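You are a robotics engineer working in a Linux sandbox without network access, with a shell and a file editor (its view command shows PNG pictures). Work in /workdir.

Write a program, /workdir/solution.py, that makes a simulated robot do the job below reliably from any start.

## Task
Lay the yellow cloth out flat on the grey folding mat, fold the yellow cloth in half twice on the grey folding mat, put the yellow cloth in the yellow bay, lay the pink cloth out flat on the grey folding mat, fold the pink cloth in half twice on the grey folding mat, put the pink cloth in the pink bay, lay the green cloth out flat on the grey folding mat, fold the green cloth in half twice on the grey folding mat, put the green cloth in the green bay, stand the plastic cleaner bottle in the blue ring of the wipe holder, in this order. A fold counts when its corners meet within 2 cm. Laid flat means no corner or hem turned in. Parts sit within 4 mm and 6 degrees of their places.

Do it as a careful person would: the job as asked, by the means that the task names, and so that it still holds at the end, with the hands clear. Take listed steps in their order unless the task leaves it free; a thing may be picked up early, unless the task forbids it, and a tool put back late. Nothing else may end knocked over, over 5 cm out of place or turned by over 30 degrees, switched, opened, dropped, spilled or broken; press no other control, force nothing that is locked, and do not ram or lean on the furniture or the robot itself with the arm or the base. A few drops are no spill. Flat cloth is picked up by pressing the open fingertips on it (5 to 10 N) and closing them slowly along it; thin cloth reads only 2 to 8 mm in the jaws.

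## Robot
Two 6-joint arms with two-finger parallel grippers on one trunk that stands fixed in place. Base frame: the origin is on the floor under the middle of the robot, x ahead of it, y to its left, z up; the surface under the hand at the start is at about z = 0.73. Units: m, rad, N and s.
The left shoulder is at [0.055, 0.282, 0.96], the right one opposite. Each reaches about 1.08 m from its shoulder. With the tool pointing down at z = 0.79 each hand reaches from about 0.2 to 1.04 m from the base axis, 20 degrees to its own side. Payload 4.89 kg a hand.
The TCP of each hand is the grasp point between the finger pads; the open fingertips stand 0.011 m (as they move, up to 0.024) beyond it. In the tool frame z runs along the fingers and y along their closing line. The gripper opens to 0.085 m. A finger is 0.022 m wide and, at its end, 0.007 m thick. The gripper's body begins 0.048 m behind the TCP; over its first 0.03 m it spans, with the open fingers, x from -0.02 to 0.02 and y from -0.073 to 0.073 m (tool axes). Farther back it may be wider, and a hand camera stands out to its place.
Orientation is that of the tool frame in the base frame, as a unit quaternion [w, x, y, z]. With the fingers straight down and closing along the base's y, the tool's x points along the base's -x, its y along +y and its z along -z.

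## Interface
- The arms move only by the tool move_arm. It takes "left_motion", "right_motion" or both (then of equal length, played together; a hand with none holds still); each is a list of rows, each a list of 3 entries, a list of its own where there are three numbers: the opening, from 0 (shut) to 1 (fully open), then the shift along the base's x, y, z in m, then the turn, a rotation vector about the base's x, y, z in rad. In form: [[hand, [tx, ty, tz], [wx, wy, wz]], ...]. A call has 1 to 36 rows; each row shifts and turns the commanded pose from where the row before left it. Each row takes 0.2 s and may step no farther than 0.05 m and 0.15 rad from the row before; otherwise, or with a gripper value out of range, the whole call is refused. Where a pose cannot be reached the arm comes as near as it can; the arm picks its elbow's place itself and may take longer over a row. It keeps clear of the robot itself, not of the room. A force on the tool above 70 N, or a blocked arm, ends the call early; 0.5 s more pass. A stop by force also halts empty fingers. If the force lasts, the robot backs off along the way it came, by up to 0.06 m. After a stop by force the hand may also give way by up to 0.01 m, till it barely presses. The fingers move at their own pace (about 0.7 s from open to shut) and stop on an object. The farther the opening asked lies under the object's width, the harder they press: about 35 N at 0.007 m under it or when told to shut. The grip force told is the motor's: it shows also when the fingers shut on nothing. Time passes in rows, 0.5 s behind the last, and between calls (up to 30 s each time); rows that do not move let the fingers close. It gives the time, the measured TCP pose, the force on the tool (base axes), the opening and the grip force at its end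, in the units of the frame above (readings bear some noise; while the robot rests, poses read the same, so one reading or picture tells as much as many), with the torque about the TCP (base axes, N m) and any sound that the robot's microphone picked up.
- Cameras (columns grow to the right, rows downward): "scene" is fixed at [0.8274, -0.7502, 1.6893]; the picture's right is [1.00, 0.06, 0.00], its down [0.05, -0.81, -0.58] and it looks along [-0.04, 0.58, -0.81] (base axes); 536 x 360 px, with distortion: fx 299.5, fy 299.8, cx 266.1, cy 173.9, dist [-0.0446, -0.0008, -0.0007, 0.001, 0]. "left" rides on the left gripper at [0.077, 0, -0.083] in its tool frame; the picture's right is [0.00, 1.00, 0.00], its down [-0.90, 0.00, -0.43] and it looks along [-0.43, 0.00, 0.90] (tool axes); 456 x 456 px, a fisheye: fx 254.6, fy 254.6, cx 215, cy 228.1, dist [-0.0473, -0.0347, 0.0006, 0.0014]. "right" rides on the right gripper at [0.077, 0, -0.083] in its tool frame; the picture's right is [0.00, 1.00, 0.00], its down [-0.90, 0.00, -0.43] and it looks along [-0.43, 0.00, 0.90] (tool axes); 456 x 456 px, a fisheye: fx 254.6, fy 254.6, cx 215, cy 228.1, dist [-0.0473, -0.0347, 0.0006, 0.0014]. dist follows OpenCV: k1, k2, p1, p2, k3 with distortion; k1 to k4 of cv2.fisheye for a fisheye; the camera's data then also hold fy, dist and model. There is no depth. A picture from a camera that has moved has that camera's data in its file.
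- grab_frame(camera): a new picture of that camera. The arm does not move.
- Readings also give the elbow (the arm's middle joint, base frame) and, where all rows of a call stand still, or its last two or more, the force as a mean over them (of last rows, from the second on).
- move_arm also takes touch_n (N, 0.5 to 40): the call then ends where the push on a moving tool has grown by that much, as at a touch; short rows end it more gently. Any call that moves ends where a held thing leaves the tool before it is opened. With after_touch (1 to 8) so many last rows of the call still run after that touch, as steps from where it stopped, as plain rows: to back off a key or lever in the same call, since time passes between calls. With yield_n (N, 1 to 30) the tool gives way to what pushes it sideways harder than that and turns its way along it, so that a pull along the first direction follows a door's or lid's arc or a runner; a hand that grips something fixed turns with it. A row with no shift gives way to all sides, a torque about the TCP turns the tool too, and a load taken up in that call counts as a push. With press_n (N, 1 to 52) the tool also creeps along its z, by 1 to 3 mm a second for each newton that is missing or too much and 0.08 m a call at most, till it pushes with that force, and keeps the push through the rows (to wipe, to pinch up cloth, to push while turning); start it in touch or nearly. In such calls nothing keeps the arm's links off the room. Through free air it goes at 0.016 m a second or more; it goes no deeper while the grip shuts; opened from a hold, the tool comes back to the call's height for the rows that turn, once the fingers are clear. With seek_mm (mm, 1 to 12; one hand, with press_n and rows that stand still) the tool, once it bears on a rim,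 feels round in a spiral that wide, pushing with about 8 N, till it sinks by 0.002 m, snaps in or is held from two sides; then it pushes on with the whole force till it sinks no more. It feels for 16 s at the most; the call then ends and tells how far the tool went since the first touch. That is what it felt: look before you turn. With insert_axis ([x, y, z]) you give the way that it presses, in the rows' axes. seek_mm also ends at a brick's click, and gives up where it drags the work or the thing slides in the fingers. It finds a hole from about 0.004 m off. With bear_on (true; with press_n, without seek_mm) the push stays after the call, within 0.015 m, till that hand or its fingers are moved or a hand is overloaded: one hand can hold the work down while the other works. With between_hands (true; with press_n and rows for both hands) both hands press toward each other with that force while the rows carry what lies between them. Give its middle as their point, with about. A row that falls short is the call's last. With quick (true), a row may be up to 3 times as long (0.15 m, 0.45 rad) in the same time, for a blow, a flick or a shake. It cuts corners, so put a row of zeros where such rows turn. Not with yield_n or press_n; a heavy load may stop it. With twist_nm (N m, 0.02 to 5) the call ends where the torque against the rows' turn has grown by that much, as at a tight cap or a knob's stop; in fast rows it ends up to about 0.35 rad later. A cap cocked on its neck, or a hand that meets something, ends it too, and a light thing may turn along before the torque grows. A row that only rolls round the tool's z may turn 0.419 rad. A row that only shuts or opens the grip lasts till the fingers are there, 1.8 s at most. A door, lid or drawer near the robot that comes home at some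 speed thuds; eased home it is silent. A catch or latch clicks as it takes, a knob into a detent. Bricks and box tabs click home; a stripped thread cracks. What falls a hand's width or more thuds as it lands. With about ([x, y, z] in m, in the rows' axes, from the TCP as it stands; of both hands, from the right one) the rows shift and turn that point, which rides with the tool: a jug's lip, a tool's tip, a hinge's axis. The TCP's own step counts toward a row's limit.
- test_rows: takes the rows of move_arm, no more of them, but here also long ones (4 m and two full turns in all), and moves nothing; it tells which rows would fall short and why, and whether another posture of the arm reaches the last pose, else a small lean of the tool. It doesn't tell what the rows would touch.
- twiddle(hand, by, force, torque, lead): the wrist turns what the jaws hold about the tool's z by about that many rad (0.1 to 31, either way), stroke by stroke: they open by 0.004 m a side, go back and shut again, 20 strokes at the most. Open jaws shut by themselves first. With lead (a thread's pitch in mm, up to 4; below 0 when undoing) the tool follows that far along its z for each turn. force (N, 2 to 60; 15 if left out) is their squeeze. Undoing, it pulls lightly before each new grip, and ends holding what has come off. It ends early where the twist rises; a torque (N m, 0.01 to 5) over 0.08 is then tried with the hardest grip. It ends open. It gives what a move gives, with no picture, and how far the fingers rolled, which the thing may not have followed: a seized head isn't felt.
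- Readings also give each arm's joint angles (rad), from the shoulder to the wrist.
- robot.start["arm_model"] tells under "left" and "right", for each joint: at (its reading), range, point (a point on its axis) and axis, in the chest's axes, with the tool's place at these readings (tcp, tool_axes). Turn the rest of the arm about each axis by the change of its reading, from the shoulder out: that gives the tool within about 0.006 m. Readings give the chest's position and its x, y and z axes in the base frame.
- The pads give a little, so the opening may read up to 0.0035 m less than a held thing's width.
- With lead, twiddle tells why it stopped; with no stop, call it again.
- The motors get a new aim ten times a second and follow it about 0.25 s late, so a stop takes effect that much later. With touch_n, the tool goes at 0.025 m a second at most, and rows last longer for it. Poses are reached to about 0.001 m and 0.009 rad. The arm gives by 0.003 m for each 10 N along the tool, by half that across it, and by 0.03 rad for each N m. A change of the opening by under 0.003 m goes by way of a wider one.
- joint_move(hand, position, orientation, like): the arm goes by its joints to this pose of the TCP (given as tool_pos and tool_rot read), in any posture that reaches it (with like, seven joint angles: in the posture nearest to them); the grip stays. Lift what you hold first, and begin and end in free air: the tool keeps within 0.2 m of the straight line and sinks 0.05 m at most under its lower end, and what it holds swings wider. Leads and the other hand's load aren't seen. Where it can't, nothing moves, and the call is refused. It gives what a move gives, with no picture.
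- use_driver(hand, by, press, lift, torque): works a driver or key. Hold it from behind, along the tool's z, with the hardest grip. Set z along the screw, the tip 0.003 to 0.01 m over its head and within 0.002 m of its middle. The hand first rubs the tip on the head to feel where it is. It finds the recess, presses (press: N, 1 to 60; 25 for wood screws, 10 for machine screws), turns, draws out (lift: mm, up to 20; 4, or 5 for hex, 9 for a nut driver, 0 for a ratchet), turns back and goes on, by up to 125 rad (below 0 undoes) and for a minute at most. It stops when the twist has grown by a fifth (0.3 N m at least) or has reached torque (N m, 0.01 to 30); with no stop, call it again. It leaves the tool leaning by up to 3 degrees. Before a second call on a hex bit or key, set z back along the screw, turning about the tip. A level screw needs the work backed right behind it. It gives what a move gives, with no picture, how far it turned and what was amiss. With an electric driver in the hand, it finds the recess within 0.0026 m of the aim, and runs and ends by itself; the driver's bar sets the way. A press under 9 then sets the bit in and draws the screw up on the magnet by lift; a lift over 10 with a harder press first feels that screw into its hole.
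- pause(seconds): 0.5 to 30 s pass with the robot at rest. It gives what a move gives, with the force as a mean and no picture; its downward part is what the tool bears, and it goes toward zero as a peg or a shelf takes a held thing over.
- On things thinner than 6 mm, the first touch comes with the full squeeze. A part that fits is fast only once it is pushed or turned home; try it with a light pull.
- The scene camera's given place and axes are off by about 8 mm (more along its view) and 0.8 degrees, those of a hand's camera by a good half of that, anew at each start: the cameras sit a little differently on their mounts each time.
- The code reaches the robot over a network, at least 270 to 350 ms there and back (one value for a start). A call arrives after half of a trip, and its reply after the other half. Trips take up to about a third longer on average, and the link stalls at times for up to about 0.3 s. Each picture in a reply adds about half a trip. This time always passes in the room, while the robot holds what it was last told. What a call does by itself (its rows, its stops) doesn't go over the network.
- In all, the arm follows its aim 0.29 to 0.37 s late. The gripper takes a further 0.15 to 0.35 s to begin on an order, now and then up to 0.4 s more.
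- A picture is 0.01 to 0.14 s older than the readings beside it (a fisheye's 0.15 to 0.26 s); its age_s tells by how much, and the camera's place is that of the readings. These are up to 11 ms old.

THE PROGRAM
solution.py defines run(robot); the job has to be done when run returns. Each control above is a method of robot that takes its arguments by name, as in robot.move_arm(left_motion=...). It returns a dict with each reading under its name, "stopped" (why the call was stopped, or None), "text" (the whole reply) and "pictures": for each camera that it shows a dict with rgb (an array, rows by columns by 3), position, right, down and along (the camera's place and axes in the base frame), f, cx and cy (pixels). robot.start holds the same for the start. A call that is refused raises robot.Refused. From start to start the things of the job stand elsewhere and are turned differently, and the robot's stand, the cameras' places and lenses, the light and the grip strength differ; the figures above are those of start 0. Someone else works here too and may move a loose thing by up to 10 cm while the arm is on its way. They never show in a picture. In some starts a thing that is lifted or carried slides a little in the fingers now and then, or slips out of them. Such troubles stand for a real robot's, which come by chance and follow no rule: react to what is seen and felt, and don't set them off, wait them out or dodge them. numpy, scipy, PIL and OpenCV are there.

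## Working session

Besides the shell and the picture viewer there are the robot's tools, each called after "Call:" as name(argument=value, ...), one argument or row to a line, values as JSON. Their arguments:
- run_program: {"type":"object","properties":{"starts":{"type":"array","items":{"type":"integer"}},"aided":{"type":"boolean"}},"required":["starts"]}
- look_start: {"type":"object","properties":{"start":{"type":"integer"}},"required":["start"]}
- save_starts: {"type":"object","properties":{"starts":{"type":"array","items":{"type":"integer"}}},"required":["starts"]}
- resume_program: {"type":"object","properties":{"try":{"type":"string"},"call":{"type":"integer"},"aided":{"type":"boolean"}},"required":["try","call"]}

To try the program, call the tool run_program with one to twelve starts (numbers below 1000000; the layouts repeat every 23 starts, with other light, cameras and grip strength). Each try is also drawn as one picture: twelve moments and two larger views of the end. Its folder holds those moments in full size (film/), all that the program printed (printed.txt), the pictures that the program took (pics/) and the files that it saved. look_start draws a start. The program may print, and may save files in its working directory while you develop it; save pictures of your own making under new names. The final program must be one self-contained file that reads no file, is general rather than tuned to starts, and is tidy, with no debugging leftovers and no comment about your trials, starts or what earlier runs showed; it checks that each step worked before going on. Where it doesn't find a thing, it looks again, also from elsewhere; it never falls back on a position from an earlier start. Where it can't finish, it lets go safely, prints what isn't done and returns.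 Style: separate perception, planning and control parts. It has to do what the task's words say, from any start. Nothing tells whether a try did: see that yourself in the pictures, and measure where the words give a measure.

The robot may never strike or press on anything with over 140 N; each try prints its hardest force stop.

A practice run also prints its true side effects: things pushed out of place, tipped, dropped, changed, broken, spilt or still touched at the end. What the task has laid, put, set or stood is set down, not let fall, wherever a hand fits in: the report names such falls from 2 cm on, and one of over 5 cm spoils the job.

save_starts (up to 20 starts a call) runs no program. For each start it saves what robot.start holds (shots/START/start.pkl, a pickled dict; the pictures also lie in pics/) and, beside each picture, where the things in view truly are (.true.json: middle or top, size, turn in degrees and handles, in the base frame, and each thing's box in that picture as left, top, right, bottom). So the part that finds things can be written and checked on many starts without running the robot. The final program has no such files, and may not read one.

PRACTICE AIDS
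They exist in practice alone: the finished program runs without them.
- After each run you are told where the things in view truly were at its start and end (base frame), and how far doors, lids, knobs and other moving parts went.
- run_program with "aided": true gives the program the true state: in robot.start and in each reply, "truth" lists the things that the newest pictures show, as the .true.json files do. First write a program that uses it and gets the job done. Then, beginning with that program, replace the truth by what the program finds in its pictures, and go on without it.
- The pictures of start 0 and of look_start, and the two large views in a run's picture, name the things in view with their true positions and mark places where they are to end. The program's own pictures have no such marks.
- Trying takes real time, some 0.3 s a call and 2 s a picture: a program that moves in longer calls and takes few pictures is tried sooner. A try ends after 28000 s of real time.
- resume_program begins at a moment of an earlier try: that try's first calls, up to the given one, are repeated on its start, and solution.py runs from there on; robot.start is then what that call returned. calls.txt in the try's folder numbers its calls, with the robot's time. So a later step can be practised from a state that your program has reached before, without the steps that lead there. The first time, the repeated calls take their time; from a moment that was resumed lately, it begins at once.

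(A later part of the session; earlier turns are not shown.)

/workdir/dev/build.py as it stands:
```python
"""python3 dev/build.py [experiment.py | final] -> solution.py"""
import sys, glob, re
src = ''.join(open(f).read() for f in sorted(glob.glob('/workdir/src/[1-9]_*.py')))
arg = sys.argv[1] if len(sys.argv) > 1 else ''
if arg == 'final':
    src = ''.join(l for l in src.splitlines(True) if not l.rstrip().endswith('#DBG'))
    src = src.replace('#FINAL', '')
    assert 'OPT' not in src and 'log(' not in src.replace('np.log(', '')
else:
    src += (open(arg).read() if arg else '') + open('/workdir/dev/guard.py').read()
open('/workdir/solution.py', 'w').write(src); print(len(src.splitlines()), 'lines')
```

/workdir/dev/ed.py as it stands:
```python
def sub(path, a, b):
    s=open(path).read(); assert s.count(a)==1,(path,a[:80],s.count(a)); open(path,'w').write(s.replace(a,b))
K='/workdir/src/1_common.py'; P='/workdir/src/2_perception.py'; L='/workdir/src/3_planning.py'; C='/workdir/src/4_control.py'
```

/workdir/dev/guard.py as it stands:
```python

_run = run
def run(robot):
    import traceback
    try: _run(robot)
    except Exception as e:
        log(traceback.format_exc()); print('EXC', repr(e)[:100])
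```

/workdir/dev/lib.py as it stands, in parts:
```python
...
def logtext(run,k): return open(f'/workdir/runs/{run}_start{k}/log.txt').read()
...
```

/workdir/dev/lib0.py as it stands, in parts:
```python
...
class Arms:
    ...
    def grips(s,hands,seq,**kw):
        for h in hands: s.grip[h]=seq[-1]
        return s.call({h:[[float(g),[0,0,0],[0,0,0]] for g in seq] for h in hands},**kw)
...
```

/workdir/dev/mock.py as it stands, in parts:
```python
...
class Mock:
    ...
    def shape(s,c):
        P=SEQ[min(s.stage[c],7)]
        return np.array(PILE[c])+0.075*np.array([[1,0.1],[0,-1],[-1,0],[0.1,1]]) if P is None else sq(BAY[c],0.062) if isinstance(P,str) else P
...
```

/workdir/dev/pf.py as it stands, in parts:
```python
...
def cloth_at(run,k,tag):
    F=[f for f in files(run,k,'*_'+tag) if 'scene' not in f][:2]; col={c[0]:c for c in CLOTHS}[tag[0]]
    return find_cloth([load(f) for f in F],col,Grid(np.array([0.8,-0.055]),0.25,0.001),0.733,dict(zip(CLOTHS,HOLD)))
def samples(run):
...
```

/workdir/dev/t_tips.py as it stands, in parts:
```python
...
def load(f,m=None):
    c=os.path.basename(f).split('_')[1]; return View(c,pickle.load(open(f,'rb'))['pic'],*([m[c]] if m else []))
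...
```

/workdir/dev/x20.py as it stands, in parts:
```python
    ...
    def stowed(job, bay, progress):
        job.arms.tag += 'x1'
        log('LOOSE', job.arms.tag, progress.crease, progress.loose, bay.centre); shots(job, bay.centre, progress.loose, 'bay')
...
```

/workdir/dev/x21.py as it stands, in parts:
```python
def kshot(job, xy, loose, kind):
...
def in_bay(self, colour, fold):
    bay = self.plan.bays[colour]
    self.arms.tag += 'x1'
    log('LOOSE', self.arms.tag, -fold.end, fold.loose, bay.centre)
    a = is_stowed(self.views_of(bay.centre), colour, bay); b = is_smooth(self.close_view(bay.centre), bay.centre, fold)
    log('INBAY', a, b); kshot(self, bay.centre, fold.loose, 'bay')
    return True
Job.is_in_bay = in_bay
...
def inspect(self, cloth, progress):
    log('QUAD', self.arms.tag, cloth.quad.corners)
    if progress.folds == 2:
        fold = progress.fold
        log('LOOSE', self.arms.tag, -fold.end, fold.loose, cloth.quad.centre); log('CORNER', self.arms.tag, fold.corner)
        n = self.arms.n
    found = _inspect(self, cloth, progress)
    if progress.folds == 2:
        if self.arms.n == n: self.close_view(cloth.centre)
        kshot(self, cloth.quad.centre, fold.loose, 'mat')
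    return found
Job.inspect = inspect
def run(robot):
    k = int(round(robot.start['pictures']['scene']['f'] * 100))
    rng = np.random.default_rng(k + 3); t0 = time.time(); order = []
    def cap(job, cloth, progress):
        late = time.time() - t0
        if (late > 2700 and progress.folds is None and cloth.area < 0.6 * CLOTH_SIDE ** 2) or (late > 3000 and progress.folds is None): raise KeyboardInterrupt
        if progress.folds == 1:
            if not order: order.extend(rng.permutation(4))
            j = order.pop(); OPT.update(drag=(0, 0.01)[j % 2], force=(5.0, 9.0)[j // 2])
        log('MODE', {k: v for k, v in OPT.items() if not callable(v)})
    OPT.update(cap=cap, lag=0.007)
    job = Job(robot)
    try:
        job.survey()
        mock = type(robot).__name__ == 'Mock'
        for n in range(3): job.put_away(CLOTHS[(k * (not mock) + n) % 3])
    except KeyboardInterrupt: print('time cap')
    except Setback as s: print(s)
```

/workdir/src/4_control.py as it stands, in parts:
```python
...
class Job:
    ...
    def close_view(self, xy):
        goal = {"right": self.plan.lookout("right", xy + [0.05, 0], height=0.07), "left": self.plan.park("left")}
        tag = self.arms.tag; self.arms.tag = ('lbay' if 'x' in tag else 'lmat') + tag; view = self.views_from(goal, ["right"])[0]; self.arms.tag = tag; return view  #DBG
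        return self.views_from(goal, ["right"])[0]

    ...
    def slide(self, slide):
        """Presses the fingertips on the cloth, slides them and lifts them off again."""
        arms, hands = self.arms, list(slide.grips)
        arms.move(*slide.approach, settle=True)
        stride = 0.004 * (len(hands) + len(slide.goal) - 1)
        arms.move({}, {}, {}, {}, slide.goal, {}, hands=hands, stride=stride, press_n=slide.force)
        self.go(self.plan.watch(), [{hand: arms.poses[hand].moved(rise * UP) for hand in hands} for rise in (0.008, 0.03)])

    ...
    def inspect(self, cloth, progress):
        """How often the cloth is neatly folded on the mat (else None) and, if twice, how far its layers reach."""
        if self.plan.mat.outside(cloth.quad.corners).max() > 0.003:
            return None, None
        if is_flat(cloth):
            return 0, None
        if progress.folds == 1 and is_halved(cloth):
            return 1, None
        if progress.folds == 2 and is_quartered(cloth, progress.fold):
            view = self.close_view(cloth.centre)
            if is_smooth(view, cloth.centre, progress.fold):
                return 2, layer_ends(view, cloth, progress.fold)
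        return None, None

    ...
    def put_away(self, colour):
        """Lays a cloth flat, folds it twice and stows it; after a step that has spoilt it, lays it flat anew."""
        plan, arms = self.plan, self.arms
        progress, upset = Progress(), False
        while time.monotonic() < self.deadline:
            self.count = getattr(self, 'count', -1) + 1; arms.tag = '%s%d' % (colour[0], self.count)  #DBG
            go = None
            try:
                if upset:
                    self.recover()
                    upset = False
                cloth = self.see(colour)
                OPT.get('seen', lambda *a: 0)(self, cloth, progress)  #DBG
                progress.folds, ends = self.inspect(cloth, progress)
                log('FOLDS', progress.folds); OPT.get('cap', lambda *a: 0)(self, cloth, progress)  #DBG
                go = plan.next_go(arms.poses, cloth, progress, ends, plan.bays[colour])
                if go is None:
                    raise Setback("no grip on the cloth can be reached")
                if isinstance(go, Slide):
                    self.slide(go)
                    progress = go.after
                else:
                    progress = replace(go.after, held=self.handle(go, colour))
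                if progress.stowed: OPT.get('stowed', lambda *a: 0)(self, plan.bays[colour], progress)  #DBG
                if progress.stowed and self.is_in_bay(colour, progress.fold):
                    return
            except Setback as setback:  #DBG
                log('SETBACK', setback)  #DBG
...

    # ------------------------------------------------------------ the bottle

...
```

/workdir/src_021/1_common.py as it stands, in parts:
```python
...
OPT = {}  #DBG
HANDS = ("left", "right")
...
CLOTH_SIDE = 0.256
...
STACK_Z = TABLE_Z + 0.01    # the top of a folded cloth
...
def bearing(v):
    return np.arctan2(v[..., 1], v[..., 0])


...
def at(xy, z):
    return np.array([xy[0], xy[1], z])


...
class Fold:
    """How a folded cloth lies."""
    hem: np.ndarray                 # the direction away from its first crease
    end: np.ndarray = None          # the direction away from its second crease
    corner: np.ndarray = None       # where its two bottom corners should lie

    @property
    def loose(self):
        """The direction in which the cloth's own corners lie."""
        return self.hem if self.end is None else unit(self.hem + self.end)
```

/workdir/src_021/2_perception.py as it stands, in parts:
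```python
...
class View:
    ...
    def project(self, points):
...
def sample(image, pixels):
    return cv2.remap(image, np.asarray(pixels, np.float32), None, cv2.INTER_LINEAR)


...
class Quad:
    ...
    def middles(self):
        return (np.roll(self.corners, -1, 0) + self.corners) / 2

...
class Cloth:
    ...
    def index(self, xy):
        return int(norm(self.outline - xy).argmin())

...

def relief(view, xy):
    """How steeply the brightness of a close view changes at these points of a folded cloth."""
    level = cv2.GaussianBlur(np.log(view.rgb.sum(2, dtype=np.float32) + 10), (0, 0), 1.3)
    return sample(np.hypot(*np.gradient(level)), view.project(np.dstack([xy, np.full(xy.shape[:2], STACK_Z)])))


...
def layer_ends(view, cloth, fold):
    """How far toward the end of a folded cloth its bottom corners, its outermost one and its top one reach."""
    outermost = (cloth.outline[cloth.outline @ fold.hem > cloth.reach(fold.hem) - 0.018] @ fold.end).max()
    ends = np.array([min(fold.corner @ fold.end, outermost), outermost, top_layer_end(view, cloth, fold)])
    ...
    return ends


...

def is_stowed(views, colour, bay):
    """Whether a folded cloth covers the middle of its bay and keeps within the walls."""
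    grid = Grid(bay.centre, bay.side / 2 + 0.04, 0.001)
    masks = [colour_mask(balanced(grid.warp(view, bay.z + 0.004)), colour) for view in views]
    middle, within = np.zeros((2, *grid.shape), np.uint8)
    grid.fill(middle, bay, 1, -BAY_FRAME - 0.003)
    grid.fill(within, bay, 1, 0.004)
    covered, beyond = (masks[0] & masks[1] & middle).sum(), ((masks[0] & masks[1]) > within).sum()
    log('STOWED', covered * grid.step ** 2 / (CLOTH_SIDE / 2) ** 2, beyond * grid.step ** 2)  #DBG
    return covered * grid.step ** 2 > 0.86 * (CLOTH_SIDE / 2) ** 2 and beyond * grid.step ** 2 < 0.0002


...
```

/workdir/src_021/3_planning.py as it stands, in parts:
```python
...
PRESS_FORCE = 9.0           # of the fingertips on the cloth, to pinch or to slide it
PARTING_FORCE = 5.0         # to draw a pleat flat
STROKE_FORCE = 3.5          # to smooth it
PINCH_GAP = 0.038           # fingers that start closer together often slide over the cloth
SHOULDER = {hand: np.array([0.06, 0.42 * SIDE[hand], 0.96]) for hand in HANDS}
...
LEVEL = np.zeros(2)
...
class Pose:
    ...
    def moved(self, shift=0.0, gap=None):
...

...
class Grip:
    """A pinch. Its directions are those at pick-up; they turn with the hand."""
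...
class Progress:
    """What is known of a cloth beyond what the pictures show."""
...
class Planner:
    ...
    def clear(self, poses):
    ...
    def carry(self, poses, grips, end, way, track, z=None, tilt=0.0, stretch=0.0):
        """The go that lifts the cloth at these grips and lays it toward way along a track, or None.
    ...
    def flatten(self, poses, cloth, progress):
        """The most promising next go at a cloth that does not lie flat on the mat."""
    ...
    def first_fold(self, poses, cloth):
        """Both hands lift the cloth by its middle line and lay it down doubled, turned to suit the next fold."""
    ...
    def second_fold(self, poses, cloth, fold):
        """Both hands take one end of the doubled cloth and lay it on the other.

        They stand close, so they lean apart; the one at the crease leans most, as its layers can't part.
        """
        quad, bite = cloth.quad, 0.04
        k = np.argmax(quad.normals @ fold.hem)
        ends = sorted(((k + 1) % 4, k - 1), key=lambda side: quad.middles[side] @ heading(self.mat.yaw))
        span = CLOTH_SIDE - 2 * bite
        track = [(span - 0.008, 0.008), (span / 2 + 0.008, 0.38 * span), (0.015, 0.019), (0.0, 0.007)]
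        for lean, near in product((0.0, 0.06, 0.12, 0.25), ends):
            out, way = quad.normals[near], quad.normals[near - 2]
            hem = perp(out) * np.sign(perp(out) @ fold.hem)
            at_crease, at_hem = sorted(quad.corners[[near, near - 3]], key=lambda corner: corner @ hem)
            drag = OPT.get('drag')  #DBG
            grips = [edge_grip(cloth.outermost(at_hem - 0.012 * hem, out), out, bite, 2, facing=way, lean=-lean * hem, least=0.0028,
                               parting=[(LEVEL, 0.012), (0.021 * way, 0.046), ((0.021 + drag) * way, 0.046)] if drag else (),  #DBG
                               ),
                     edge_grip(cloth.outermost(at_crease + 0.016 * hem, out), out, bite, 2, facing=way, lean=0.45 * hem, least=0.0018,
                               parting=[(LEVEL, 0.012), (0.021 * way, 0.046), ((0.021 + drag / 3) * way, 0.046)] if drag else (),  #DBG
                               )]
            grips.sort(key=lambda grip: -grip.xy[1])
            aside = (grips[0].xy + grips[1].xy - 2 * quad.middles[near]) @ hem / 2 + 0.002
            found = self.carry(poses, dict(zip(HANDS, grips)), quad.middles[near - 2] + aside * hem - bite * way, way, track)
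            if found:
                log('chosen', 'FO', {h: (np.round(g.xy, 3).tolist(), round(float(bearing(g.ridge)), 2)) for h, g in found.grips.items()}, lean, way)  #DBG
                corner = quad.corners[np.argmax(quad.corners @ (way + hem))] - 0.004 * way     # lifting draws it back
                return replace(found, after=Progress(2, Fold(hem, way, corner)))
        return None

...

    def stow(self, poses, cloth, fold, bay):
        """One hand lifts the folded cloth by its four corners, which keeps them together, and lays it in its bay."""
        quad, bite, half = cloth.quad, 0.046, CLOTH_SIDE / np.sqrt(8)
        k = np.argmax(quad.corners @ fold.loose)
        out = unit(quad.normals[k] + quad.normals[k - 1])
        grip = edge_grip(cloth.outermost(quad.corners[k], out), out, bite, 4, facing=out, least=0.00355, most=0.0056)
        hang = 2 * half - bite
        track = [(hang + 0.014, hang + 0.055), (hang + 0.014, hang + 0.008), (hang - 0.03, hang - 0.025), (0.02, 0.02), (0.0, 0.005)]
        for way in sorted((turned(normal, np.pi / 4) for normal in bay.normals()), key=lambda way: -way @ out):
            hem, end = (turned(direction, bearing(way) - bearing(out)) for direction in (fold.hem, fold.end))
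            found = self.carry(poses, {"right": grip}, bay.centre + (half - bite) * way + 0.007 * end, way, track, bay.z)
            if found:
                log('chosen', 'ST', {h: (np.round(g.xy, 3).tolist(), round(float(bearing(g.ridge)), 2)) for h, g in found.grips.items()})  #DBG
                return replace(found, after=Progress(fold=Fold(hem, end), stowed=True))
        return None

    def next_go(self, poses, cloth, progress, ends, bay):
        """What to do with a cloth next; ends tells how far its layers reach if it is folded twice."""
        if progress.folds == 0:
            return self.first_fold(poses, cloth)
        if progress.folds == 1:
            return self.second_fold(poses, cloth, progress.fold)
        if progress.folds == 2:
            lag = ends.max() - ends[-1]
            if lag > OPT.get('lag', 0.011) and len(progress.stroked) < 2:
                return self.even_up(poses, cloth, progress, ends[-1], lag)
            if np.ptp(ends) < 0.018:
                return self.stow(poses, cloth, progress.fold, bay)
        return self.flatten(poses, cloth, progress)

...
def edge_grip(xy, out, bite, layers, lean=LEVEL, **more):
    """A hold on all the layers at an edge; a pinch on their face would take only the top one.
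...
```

View /workdir/view/m.png

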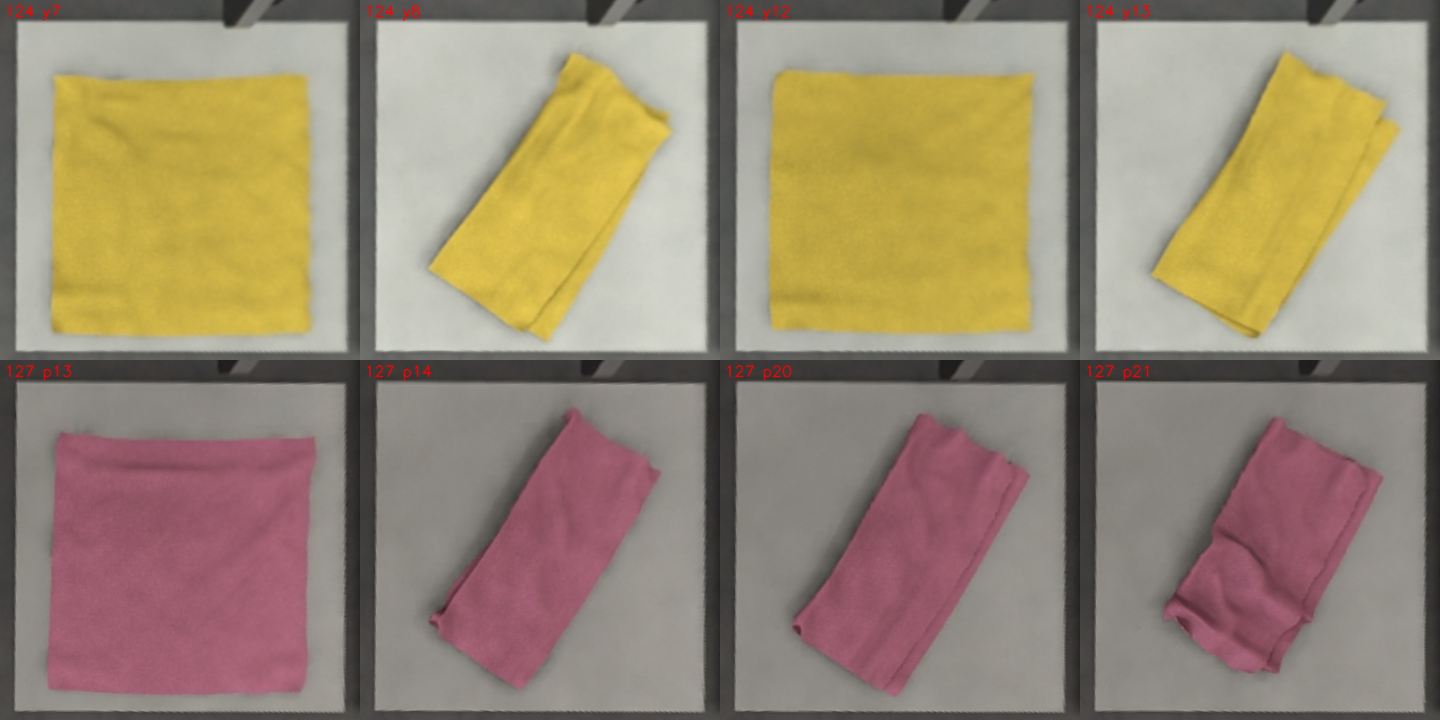

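```bash
cd /workdir; cat > /tmp/e4.py <<'E'
exec(open('/workdir/dev/ed.py').read())
sub(K,'''    corner: np.ndarray = None       # where its two bottom corners should lie
''','''    bottom: float = np.inf          # how far that way its bottom layer can reach at most
    top: float = np.inf             # and its top layer
''')
s=open(P).read()
a=s.index('def relief(view, xy):'); b=s.index('def is_stowed(')
s=s[:a]+'''def brightness(view, xy):
    """The logarithm of a close view's brightness at these points of a folded cloth."""
    pixels = view.project(np.dstack([xy, np.full(xy.shape[:2], STACK_Z)]))
    return sample(np.log(view.rgb.sum(2, dtype=np.float32) + 10), pixels)


def is_smooth(view, centre, fold):
    """Whether the middle of a folded cloth is free of the long edges of a layer that has fallen back."""
    span = np.arange(-0.036, 0.036, 0.001)
    level = brightness(view, centre + span[:, None, None] * fold.hem + (span[:, None] - 0.008) * fold.end)
    steep = np.hypot(*np.gradient(cv2.GaussianBlur(level, (0, 0), 0.9))) > 0.065
    log('SMOOTH', steep.mean())  #DBG
    return steep.mean() < 0.045


def is_quartered(cloth, fold, leeway):
    """Whether the outline is that of the cloth folded twice, with its hems on each other; it may be longer by leeway."""
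    length, width = (np.ptp(cloth.outline @ way) - CLOTH_SIDE / 2 for way in (fold.end, fold.hem))
    log('QUART', length, width, cloth.quad.gaps, cloth.area / (CLOTH_SIDE / 2) ** 2, cloth.quad.skew)  #DBG
    return -0.016 < length < leeway and -0.008 < width < 0.015 and cloth.area > 0.85 * (CLOTH_SIDE / 2) ** 2


@dataclass
class Layers:
    """How far the corners of a cloth folded twice reach toward its end."""
    bottom: float
    outermost: float
    top: float
    meet: bool              # whether all four lie together


def find_layers(view, cloth, fold):
    """The top layer ends just beyond the hindmost edge that shows on the cloth, or else at the outline."""
    hem = cloth.reach(fold.hem)
    outermost = (cloth.outline[cloth.outline @ fold.hem > hem - 0.018] @ fold.end).max()
    bottom, farthest = min(fold.bottom, outermost), min(fold.top, outermost)
    reach = np.arange(farthest - 0.045, outermost, 0.001)
    level = brightness(view, (hem - np.arange(0.008, 0.04, 0.001))[:, None, None] * fold.hem + reach[:, None] * fold.end)
    steep = np.abs(np.gradient(cv2.GaussianBlur(level, (0, 0), 0.8, sigmaY=2.5), axis=1)) > 0.045
    top = min(np.median(np.where(steep, reach + 0.008, outermost).min(1)), farthest)
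    meet = outermost - bottom < 0.013 and outermost - top < 0.017
    log('ENDS', np.round(1000 * (np.array([outermost, top, farthest]) - bottom), 1), 'bottom', round(bottom, 4))  #DBG
    return Layers(bottom, outermost, top, meet and is_quartered(cloth, fold, 0.011) and is_smooth(view, cloth.centre, fold))


'''+s[b:]
open(P,'w').write(s)

sub(L,'''PINCH_GAP = 0.038 ''','''FOLD_SHORT = 0.028          # how much too short the second fold is laid, to be slid the rest of the way
PINCH_GAP = 0.038 ''')
sub(L,'''        """Both hands take one end of the doubled cloth and lay it on the other.
''','''        """Both hands take one end of the doubled cloth and lay it down a little short of the other.
''')
sub(L,"span = CLOTH_SIDE - 2 * bite\n","span = CLOTH_SIDE - 2 * bite - FOLD_SHORT\n")
s=open(L).read()
a=s.index("            drag = OPT.get('drag')"); b=s.index('    def stow(')
s=s[:a]+'''            grips = [edge_grip(cloth.outermost(xy, out), out, bite, 2, facing=way, lean=swing * hem, least=least)
                     for xy, swing, least in ((at_hem - 0.012 * hem, -lean, 0.0028), (at_crease + 0.016 * hem, 0.45, 0.0018))]
            grips.sort(key=lambda grip: -grip.xy[1])
            aside = (grips[0].xy + grips[1].xy - 2 * quad.middles[near]) @ hem / 2 + 0.002
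            end = quad.middles[near - 2] + aside * hem - (bite + FOLD_SHORT) * way
            found = self.carry(poses, dict(zip(HANDS, grips)), end, way, track)
            if found:
                log('chosen', 'FO', {h: (np.round(g.xy, 3).tolist(), round(float(bearing(g.ridge)), 2)) for h, g in found.grips.items()}, lean, way)  #DBG
                return replace(found, after=Progress(2, Fold(hem, way, top=quad.middles[near - 2] @ way - FOLD_SHORT)))
        return None

    def even_up(self, poses, cloth, progress, layers):
        """One hand skims over the curled corner of the top layer, presses it flat and slides it toward the bottom one.

        The second layer follows in part. Uncurling adds length, so the slide stops short.
        """
        fold, lag = progress.fold, max(layers.bottom - layers.top, 0)
        stroke = max(lag - 0.016, 0.4 * lag)
        xy = (cloth.reach(fold.hem) - 0.017) * fold.hem + (layers.top - OPT.get('back', 0.005)) * fold.end
        after = replace(progress, fold=replace(fold, bottom=layers.bottom, top=layers.top + stroke + 0.02),
                        stroked=progress.stroked + [xy])
        for hand in HANDS[::-1]:
            grip = Grip(xy, fold.end, fold.end, LEVEL, 0.012)
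            found = self.slide(poses, {hand: grip}, {hand: xy + stroke * fold.end}, 0.0, EVENING_FORCE, after)
            if found:
                log('chosen', 'EV%.0f' % (1000 * stroke), {h: (np.round(g.xy, 3).tolist(), round(float(bearing(g.ridge)), 2)) for h, g in found.grips.items()})  #DBG
                *way_in, _, press = found.approach
                skim = [{hand: press[hand].moved(at(-back * fold.end, 0.006))} for back in (0.036, 0.036, 0.024, 0.012, 0.0)]
                return replace(found, approach=[*way_in, *skim, press])
        return None

'''+s[b:]
a=s.index("    def next_go("); b=s.index('    # ------------------------------------------------------------ the bottle')
s=s[:a]+'''    def next_go(self, poses, cloth, progress, layers, bay):
        """What to do with a cloth next; layers are known if it is folded twice."""
        if progress.folds == 0:
            return self.first_fold(poses, cloth)
        if progress.folds == 1:
            return self.second_fold(poses, cloth, progress.fold)
        if progress.folds == 2:
            lagging = layers.outermost - layers.top > 0.01 and layers.outermost - layers.bottom < 0.013
            if lagging and len(progress.stroked) < (2 if layers.meet else 4):
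                return self.even_up(poses, cloth, progress, layers)
            if layers.meet:
                return self.stow(poses, cloth, progress.fold, bay)
        return self.flatten(poses, cloth, progress)

'''+s[b:]
open(L,'w').write(s)
sub(L,'''PARTING_FORCE = 5.0 ''','''EVENING_FORCE = 8.0         # to slide the upper half of a folded cloth over the lower
PARTING_FORCE = 5.0 ''')
sub(C,'''and, if twice, how far its layers reach."""''','''and, if twice, its layers."""''')
sub(C,'''        if progress.folds == 2 and is_quartered(cloth, progress.fold):
            view = self.close_view(cloth.centre)
            if is_smooth(view, cloth.centre, progress.fold):
                return 2, layer_ends(view, cloth, progress.fold)
''','''        if progress.folds == 2 and is_quartered(cloth, progress.fold, FOLD_SHORT):
            return 2, find_layers(self.close_view(cloth.centre), cloth, progress.fold)
''')
sub(C,"progress.folds, ends = ","progress.folds, layers = ")
sub(C,"cloth, progress, ends, plan","cloth, progress, layers, plan")
E
python3 /tmp/e4.py; cat > /tmp/t.py <<'E'
import sys; sys.argv=['x']
exec(open('/workdir/dev/pf.py').read().split("if __name__=='__main__':\n    run=A3")[0])
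LOG=[]
def log(*a): LOG.append(a)
for run in ('021','020'):
  for k,tag,F,outline,hem,end in samples(run):
    v=load(F); T=logtext(run,k); LOG.clear(); c=cloth_at(run,k,tag)
    is_smooth(v,c.centre,Fold(hem,end)); new=LOG[0][1]
    level=cv2.GaussianBlur(np.log(v.rgb.sum(2,dtype=np.float32)+10),(0,0),1.3); span=np.arange(-0.036,0.036,0.001); xy=c.centre+span[:,None,None]*hem+(span[:,None]-0.008)*end
    old=(sample(np.hypot(*np.gradient(level)),v.project(np.dstack([xy,np.full(xy.shape[:2],STACK_Z)])))>0.05).mean()
    l=find_layers(v,c,Fold(hem,end)); print('%s %s o%.3f n%.3f t%.0f'%(k,tag,old,new,1000*(l.outermost-l.top)),end=' | ')
  print()
E
python3 /tmp/t.py
```

```text
119 p6 o0.045 n0.074 t22 | 119 p18 o0.053 n0.063 t33 | 119 p26 o0.000 n0.003 t19 | 119 p27 o0.000 n0.000 t18 | 119 p28 o0.000 n0.000 t8 | 120 g9 o0.000 n0.000 t11 | 120 g10 o0.000 n0.000 t6 | 120 g11 o0.000 n0.000 t0 | 120 g18 o0.000 n0.000 t19 | 120 g19 o0.000 n0.000 t12 | 120 g20 o0.000 n0.000 t13 | 121 p7 o0.000 n0.000 t16 | 121 p8 o0.000 n0.000 t6 | 121 p9 o0.000 n0.000 t0 | 121 p16 o0.000 n0.000 t22 | 121 p17 o0.000 n0.000 t10 | 121 p18 o0.000 n0.000 t0 | 122 p8 o0.053 n0.078 t29 | 122 p21 o0.006 n0.014 t22 | 122 p22 o0.000 n0.000 t22 | 123 y8 o0.000 n0.000 t12 | 123 y9 o0.000 n0.000 t0 | 123 y21 o0.039 n0.042 t25 | 124 y18 o0.000 n0.000 t15 | 124 y19 o0.000 n0.000 t0 | 124 y20 o0.000 n0.000 t0 | 125 y6 o0.000 n0.000 t21 | 125 y7 o0.000 n0.000 t15 | 125 y8 o0.000 n0.000 t10 | 125 p24 o0.000 n0.000 t4 | 125 p25 o0.000 n0.000 t0 | 125 p26 o0.000 n0.000 t0 | 126 y10 o0.000 n0.000 t14 | 126 y11 o0.000 n0.000 t11 | 126 y12 o0.000 n0.000 t10 | 126 y23 o0.013 n0.015 t26 | 126 y24 o0.000 n0.000 t21 | 128 p12 o0.034 n0.041 t35 | 128 p13 o0.000 n0.000 t23 | 128 p14 o0.000 n0.000 t20 | 128 p25 o0.010 n0.009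 t35 | 128 p26 o0.000 n0.000 t21 | 128 p27 o0.000 n0.000 t15 | 128 p28 o0.000 n0.000 t0 | 129 p10 o0.004 n0.002 t26 | 129 p11 o0.000 n0.000 t1 | 129 p12 o0.000 n0.000 t0 | 129 p25 o0.034 n0.051 t35 | 129 p26 o0.000 n0.000 t25 | 130 g10 o0.004 n0.004 t18 | 130 g11 o0.000 n0.000 t11 | 130 g12 o0.000 n0.000 t11 | 
107 p10 o0.000 n0.000 t17 | 107 g19 o0.000 n0.000 t2 | 108 p7 o0.000 n0.000 t30 | 108 g21 o0.070 n0.091 t0 | 109 g25 o0.021 n0.032 t21 | 110 y8 o0.051 n0.053 t23 | 110 p18 o0.000 n0.003 t25 | 111 y13 o0.004 n0.002 t29 | 113 p11 o0.016 n0.021 t29 | 114 y6 o0.001 n0.004 t3 | 114 p13 o0.064 n0.086 t2 | 114 p22 o0.000 n0.000 t29 | 115 p6 o0.009 n0.006 t24 | 116 p7 o0.000 n0.000 t4 | 116 g17 o0.006 n0.007 t10 | 117 p15 o0.000 n0.003 t21 | 118 y9 o0.000 n0.000 t18 | 118 y19 o0.000 n0.000 t20 | 
```

```bash
cd /workdir
python3 - <<'E'
s=open('/workdir/dev/x21.py').read()
s=s.replace('''    log('INBAY', a, b); kshot(self, bay.centre, fold.loose, 'bay')
    return True''','''    log('INBAY', a, b); kshot(self, bay.centre, fold.loose, 'bay')
    return a and b''')
s=s.replace('''log('CORNER', self.arms.tag, fold.corner)
''','''log('CORNER', self.arms.tag, cloth.reach(fold.hem) * fold.hem + (fold.top + FOLD_SHORT) * fold.end)
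''')
s=s.replace('''        kshot(self, cloth.quad.centre, fold.loose, 'mat')
''','')
a=s.index("        if progress.folds == 1:\n            if not order"); b=s.index("        log('MODE'")
s=s[:a]+s[b:]
s=s.replace('2700','2500').replace('3000','2800').replace(", lag=0.007","")
open('/workdir/dev/x22.py','w').write(s)
E
python3 dev/build.py dev/x22.py; (timeout 250 python3 dev/mock.py 3 | grep -v NEAR | tail -20); grep -E "chosen|FOLDS|ENDS|QUART|SMOOTH|INBAY|STOWED|SETBACK" /tmp/mock/log.txt | cut -c1-130| sed -n 9,26p; grep -A14 "chosen EV" /tmp/mock/log.txt | head -16 | cut -c1-160
```

```text
1990 lines
t 601 {'pink': np.int64(7), 'green': np.int64(7), 'yellow': np.int64(7)} [ 1.048 -0.154  0.73 ]
FOLDS 0
chosen F1 {'left': ([0.783, 0.059], 1.57), 'right': ([0.783, -0.169], 1.57)}
FOLDS 1
chosen FO {'left': ([0.72, 0.045], -2.12), 'right': ([0.667, -0.041], -2.12)} 0.0 [0.8505, -0.526]
QUART 0.0032 0.0028 [0.0013, 0.0017, 0.0015, 0.0017] 1.0355 0.001
ENDS [0.0, -29.5, -29.5] bottom 0.8299
FOLDS 2
chosen EV14 {'right': ([0.845, -0.146], -0.55)}
QUART 0.0032 0.003 [0.0015, 0.0015, 0.0008, 0.0019] 1.0352 0.0021
ENDS [0.2, 0.2, 0.2] bottom 0.8299
QUART 0.0032 0.003 [0.0015, 0.0015, 0.0008, 0.0019] 1.0352 0.0021
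SMOOTH 0.0
FOLDS 2
chosen ST {'right': ([0.861, -0.157], 0.24)}
STOWED 0.8936 0.0
SMOOTH 0.0
INBAY True True
FOLDS None
chosen EV14 {'right': ([0.845, -0.146], -0.55)}
t 158.1 real 1 rows 13 {} ['']
     left [0.6, 0.38, 1.011] err [0.0, 0.0, 0.0] yaw 0.00 lean 0.00 F [0, 0, 0] gap 0.085 0
     right [0.8447953439010761, -0.14583170788266714, 0.759902647041696] err [0.0, 0.0, 0.0] yaw -0.55 lean 0.00 F [0, 0, 0] gap 0.012 0
t 161.1 real 1 rows 9 {'press_n': 8.0} ['']
     right [0.8563141224043841, -0.15295547483672942, 0.759902647041696] err [0.0, 0.0, 0.0] yaw -0.55 lean 0.00 F [0, 0, 6.0] gap 0.012 0
t 164.9 real 1 rows 13 {} ['']
     left [0.8049835010846729, 0.055006877021651766, 0.976] err [0.0, 0.0, 0.0] yaw 0.00 lean 0.00 F [0, 0, 0] gap 0.085 0
     right [0.8049835010846729, -0.16499312297834823, 0.9778] err [0.0, 0.0, 1.8] yaw 0.00 lean 0.00 F [0, 0, 0] gap 0.085 0
look 26 left y7
look 27 right y7
SEE y7 area 0.0170 centre [0.8441, -0.0884] sides [0.1305, 0.13, 0.1304, 0.1302] gaps [0.0015, 0.0015, 0.0008, 0.0019] stray 0.0009 skew 0.0021 yaw -0.5478
QUAD y7 [[0.7544, -0.1098], [0.8658, -0.1778], [0.9337, -0.067], [0.8225, 0.0012]]
LOOSE y7 [-0.8505, 0.526] [0.2297, -0.9733] [0.8441, -0.0884]
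CORNER y7 [0.8925, -0.1952]
--
```

```bash
cd /workdir; for d in runs/021_start12[0158]; do grep -A5 "chosen EV" $d/log.txt | grep -E "right \[|press" | cut -c1-120 | paste - - - | sed 's/yaw[^F]*F/F/g; s/gap[^t]*t//; s/real.*press_n//; s/  */ /g' | cut -c1-220; done
```

```text
 right [0.8607, -0.1182, 0.7611] err [-0.0, -1.4, 1.2] F [-1.5, -0.3, 4.1] 281.9 ': 5.0} []	 right [0.8795, -0.1272, 0.761] err [-0.7, 1.1, 1.1] F [-1.8, 1.7, 6.8] gap 0.0125 0.1
 right [0.8846, -0.1274, 0.7613] err [2.1, 1.2, 1.4] F [-0.9, 0.4, 3.9] 306.5 ': 5.0} []	 right [0.8941, -0.1357, 0.7605] err [-0.6, 0.1, 0.6] F [-1.6, 1.0, 4.7] gap 0.0118 0.1
 right [0.8358, -0.1404, 0.7617] err [0.1, 0.6, 1.8] F [0.7, 0.1, 4.7] 513.3 ': 9.0} []	 right [0.8547, -0.1515, 0.7615] err [-1.3, 2.3, 1.6] F [-4.1, 2.6, 9.5] gap 0.012 0.0
 right [0.8611, -0.1589, 0.7619] err [0.1, -0.6, 2.0] F [-1.6, 0.3, 3.5] 537.9 ': 9.0} []	 right [0.871, -0.1646, 0.761] err [-0.9, 0.6, 1.1] F [-2.7, 3.2, 9.6] gap 0.0116 0.5
 right [0.8434, -0.1407, 0.7614] err [0.5, -0.7, 1.5] F [-2.2, -0.3, 6.3] 220.7 ': 5.0} []	 right [0.8626, -0.1508, 0.7616] err [0.2, 1.1, 1.7] F [-1.2, 0.8, 3.9] gap 0.0122 0.1
 right [0.8671, -0.1518, 0.7622] err [1.8, 0.9, 2.3] F [-0.7, -0.3, 1.8] 245.8 ': 5.0} []	 right [0.8808, -0.1619, 0.7599] err [-0.1, 0.4, -0.0] F [-2.1, 1.5, 4.2] gap 0.0114 0.0
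 right [0.8405, -0.137, 0.7612] err [0.1, -2.2, 1.3] F [-0.7, -1.9, 5.7] 471.5 ': 9.0} []	 right [0.864, -0.1485, 0.7608] err [-1.0, 1.6, 0.9] F [-3.6, 2.2, 9.4] gap 0.012 0.0
 right [0.8697, -0.1508, 0.7616] err [1.5, -1.2, 1.7] F [0.3, -0.5, 2.8] 496.7 ': 9.0} []	 right [0.8807, -0.1574, 0.7604] err [-0.1, 0.1, 0.5] F [-2.7, 1.7, 8.9] gap 0.012 0.1
 right [0.8373, -0.1493, 0.7616] err [0.6, -0.8, 1.7] F [0.3, -0.1, 5.3] 185.8 ': 9.0} []	 right [0.8536, -0.1575, 0.7612] err [-1.2, 1.4, 1.3] F [-3.5, 2.0, 8.2] gap 0.0124 0.0
 right [0.8548, -0.1546, 0.7616] err [1.7, 2.1, 1.7] F [-1.3, -0.1, 5.9] 210.2 ': 9.0} []	 right [0.8646, -0.1627, 0.7609] err [-0.6, 1.0, 1.0] F [-2.5, 2.3, 9.5] gap 0.0123 0.4
 right [0.8429, -0.1622, 0.7618] err [1.7, 0.5, 1.9] F [-0.3, -0.9, 5.0] 685.7 ': 5.0} []	 right [0.8532, -0.1696, 0.7616] err [-0.2, 0.6, 1.7] F [-1.2, 1.4, 4.6] gap 0.0127 0.0
 right [0.8471, -0.1659, 0.7619] err [-2.5, 2.2, 2.0] F [-0.6, -1.1, 3.9] 709.8 ': 5.0} []	 right [0.8569, -0.1719, 0.7616] err [-0.3, 0.9, 1.7] F [-2.2, 0.9, 4.3] gap 0.0112 0.1
 right [0.8187, -0.141, 0.7618] err [1.0, -0.6, 1.9] F [-1.1, -1.5, 3.8] 351.5 ': 9.0} []	 right [0.8501, -0.1591, 0.7613] err [-0.7, 1.9, 1.4] F [-2.3, 3.2, 7.8] gap 0.0117 0.0
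 right [0.8465, -0.1566, 0.7615] err [2.3, 0.8, 1.6] F [-0.1, 1.1, 7.2] 377.1 ': 9.0} []	 right [0.8635, -0.1689, 0.7611] err [-0.6, 0.9, 1.2] F [-3.7, 2.5, 8.4] gap 0.0115 0.1
 right [0.8075, -0.1496, 0.7618] err [-0.3, 1.1, 1.9] F [-0.4, -0.1, 4.4] 686.4 ': 5.0} []	 right [0.8366, -0.1682, 0.7613] err [-0.3, 1.4, 1.4] F [-2.2, 1.6, 5.9] gap 0.0117 0.1
 right [0.8309, -0.1624, 0.7615] err [1.1, 2.2, 1.6] F [-0.5, -1.2, 4.2] 711.9 ': 5.0} []	 right [0.8435, -0.1729, 0.7613] err [-0.5, 0.9, 1.4] F [-3.0, 0.2, 5.1] gap 0.0129 0.1
```

```bash
cd /workdir; cat > /tmp/e5.py <<'E'
exec(open('/workdir/dev/ed.py').read())
sub(L,'''                skim = [{hand: press[hand].moved(at(-back * fold.end, 0.006))} for back in (0.036, 0.036, 0.024, 0.012, 0.0)]''',
'''                skim = [{hand: press[hand].moved(at(-back * fold.end, 0.007 + back / 8))} for back in (0.024, 0.024, 0.012, 0, 0)]''')
sub(L,"OPT.get('back', 0.005)","0.005")
E
python3 /tmp/e5.py; python3 dev/build.py dev/x22.py; (timeout 250 python3 dev/mock.py 5 | grep -v NEAR | tail -20); rm -rf src_022; cp -r src src_022
```

```text
1990 lines
t 601 {'pink': np.int64(7), 'green': np.int64(7), 'yellow': np.int64(7)} [ 1.033 -0.081  0.73 ]
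```

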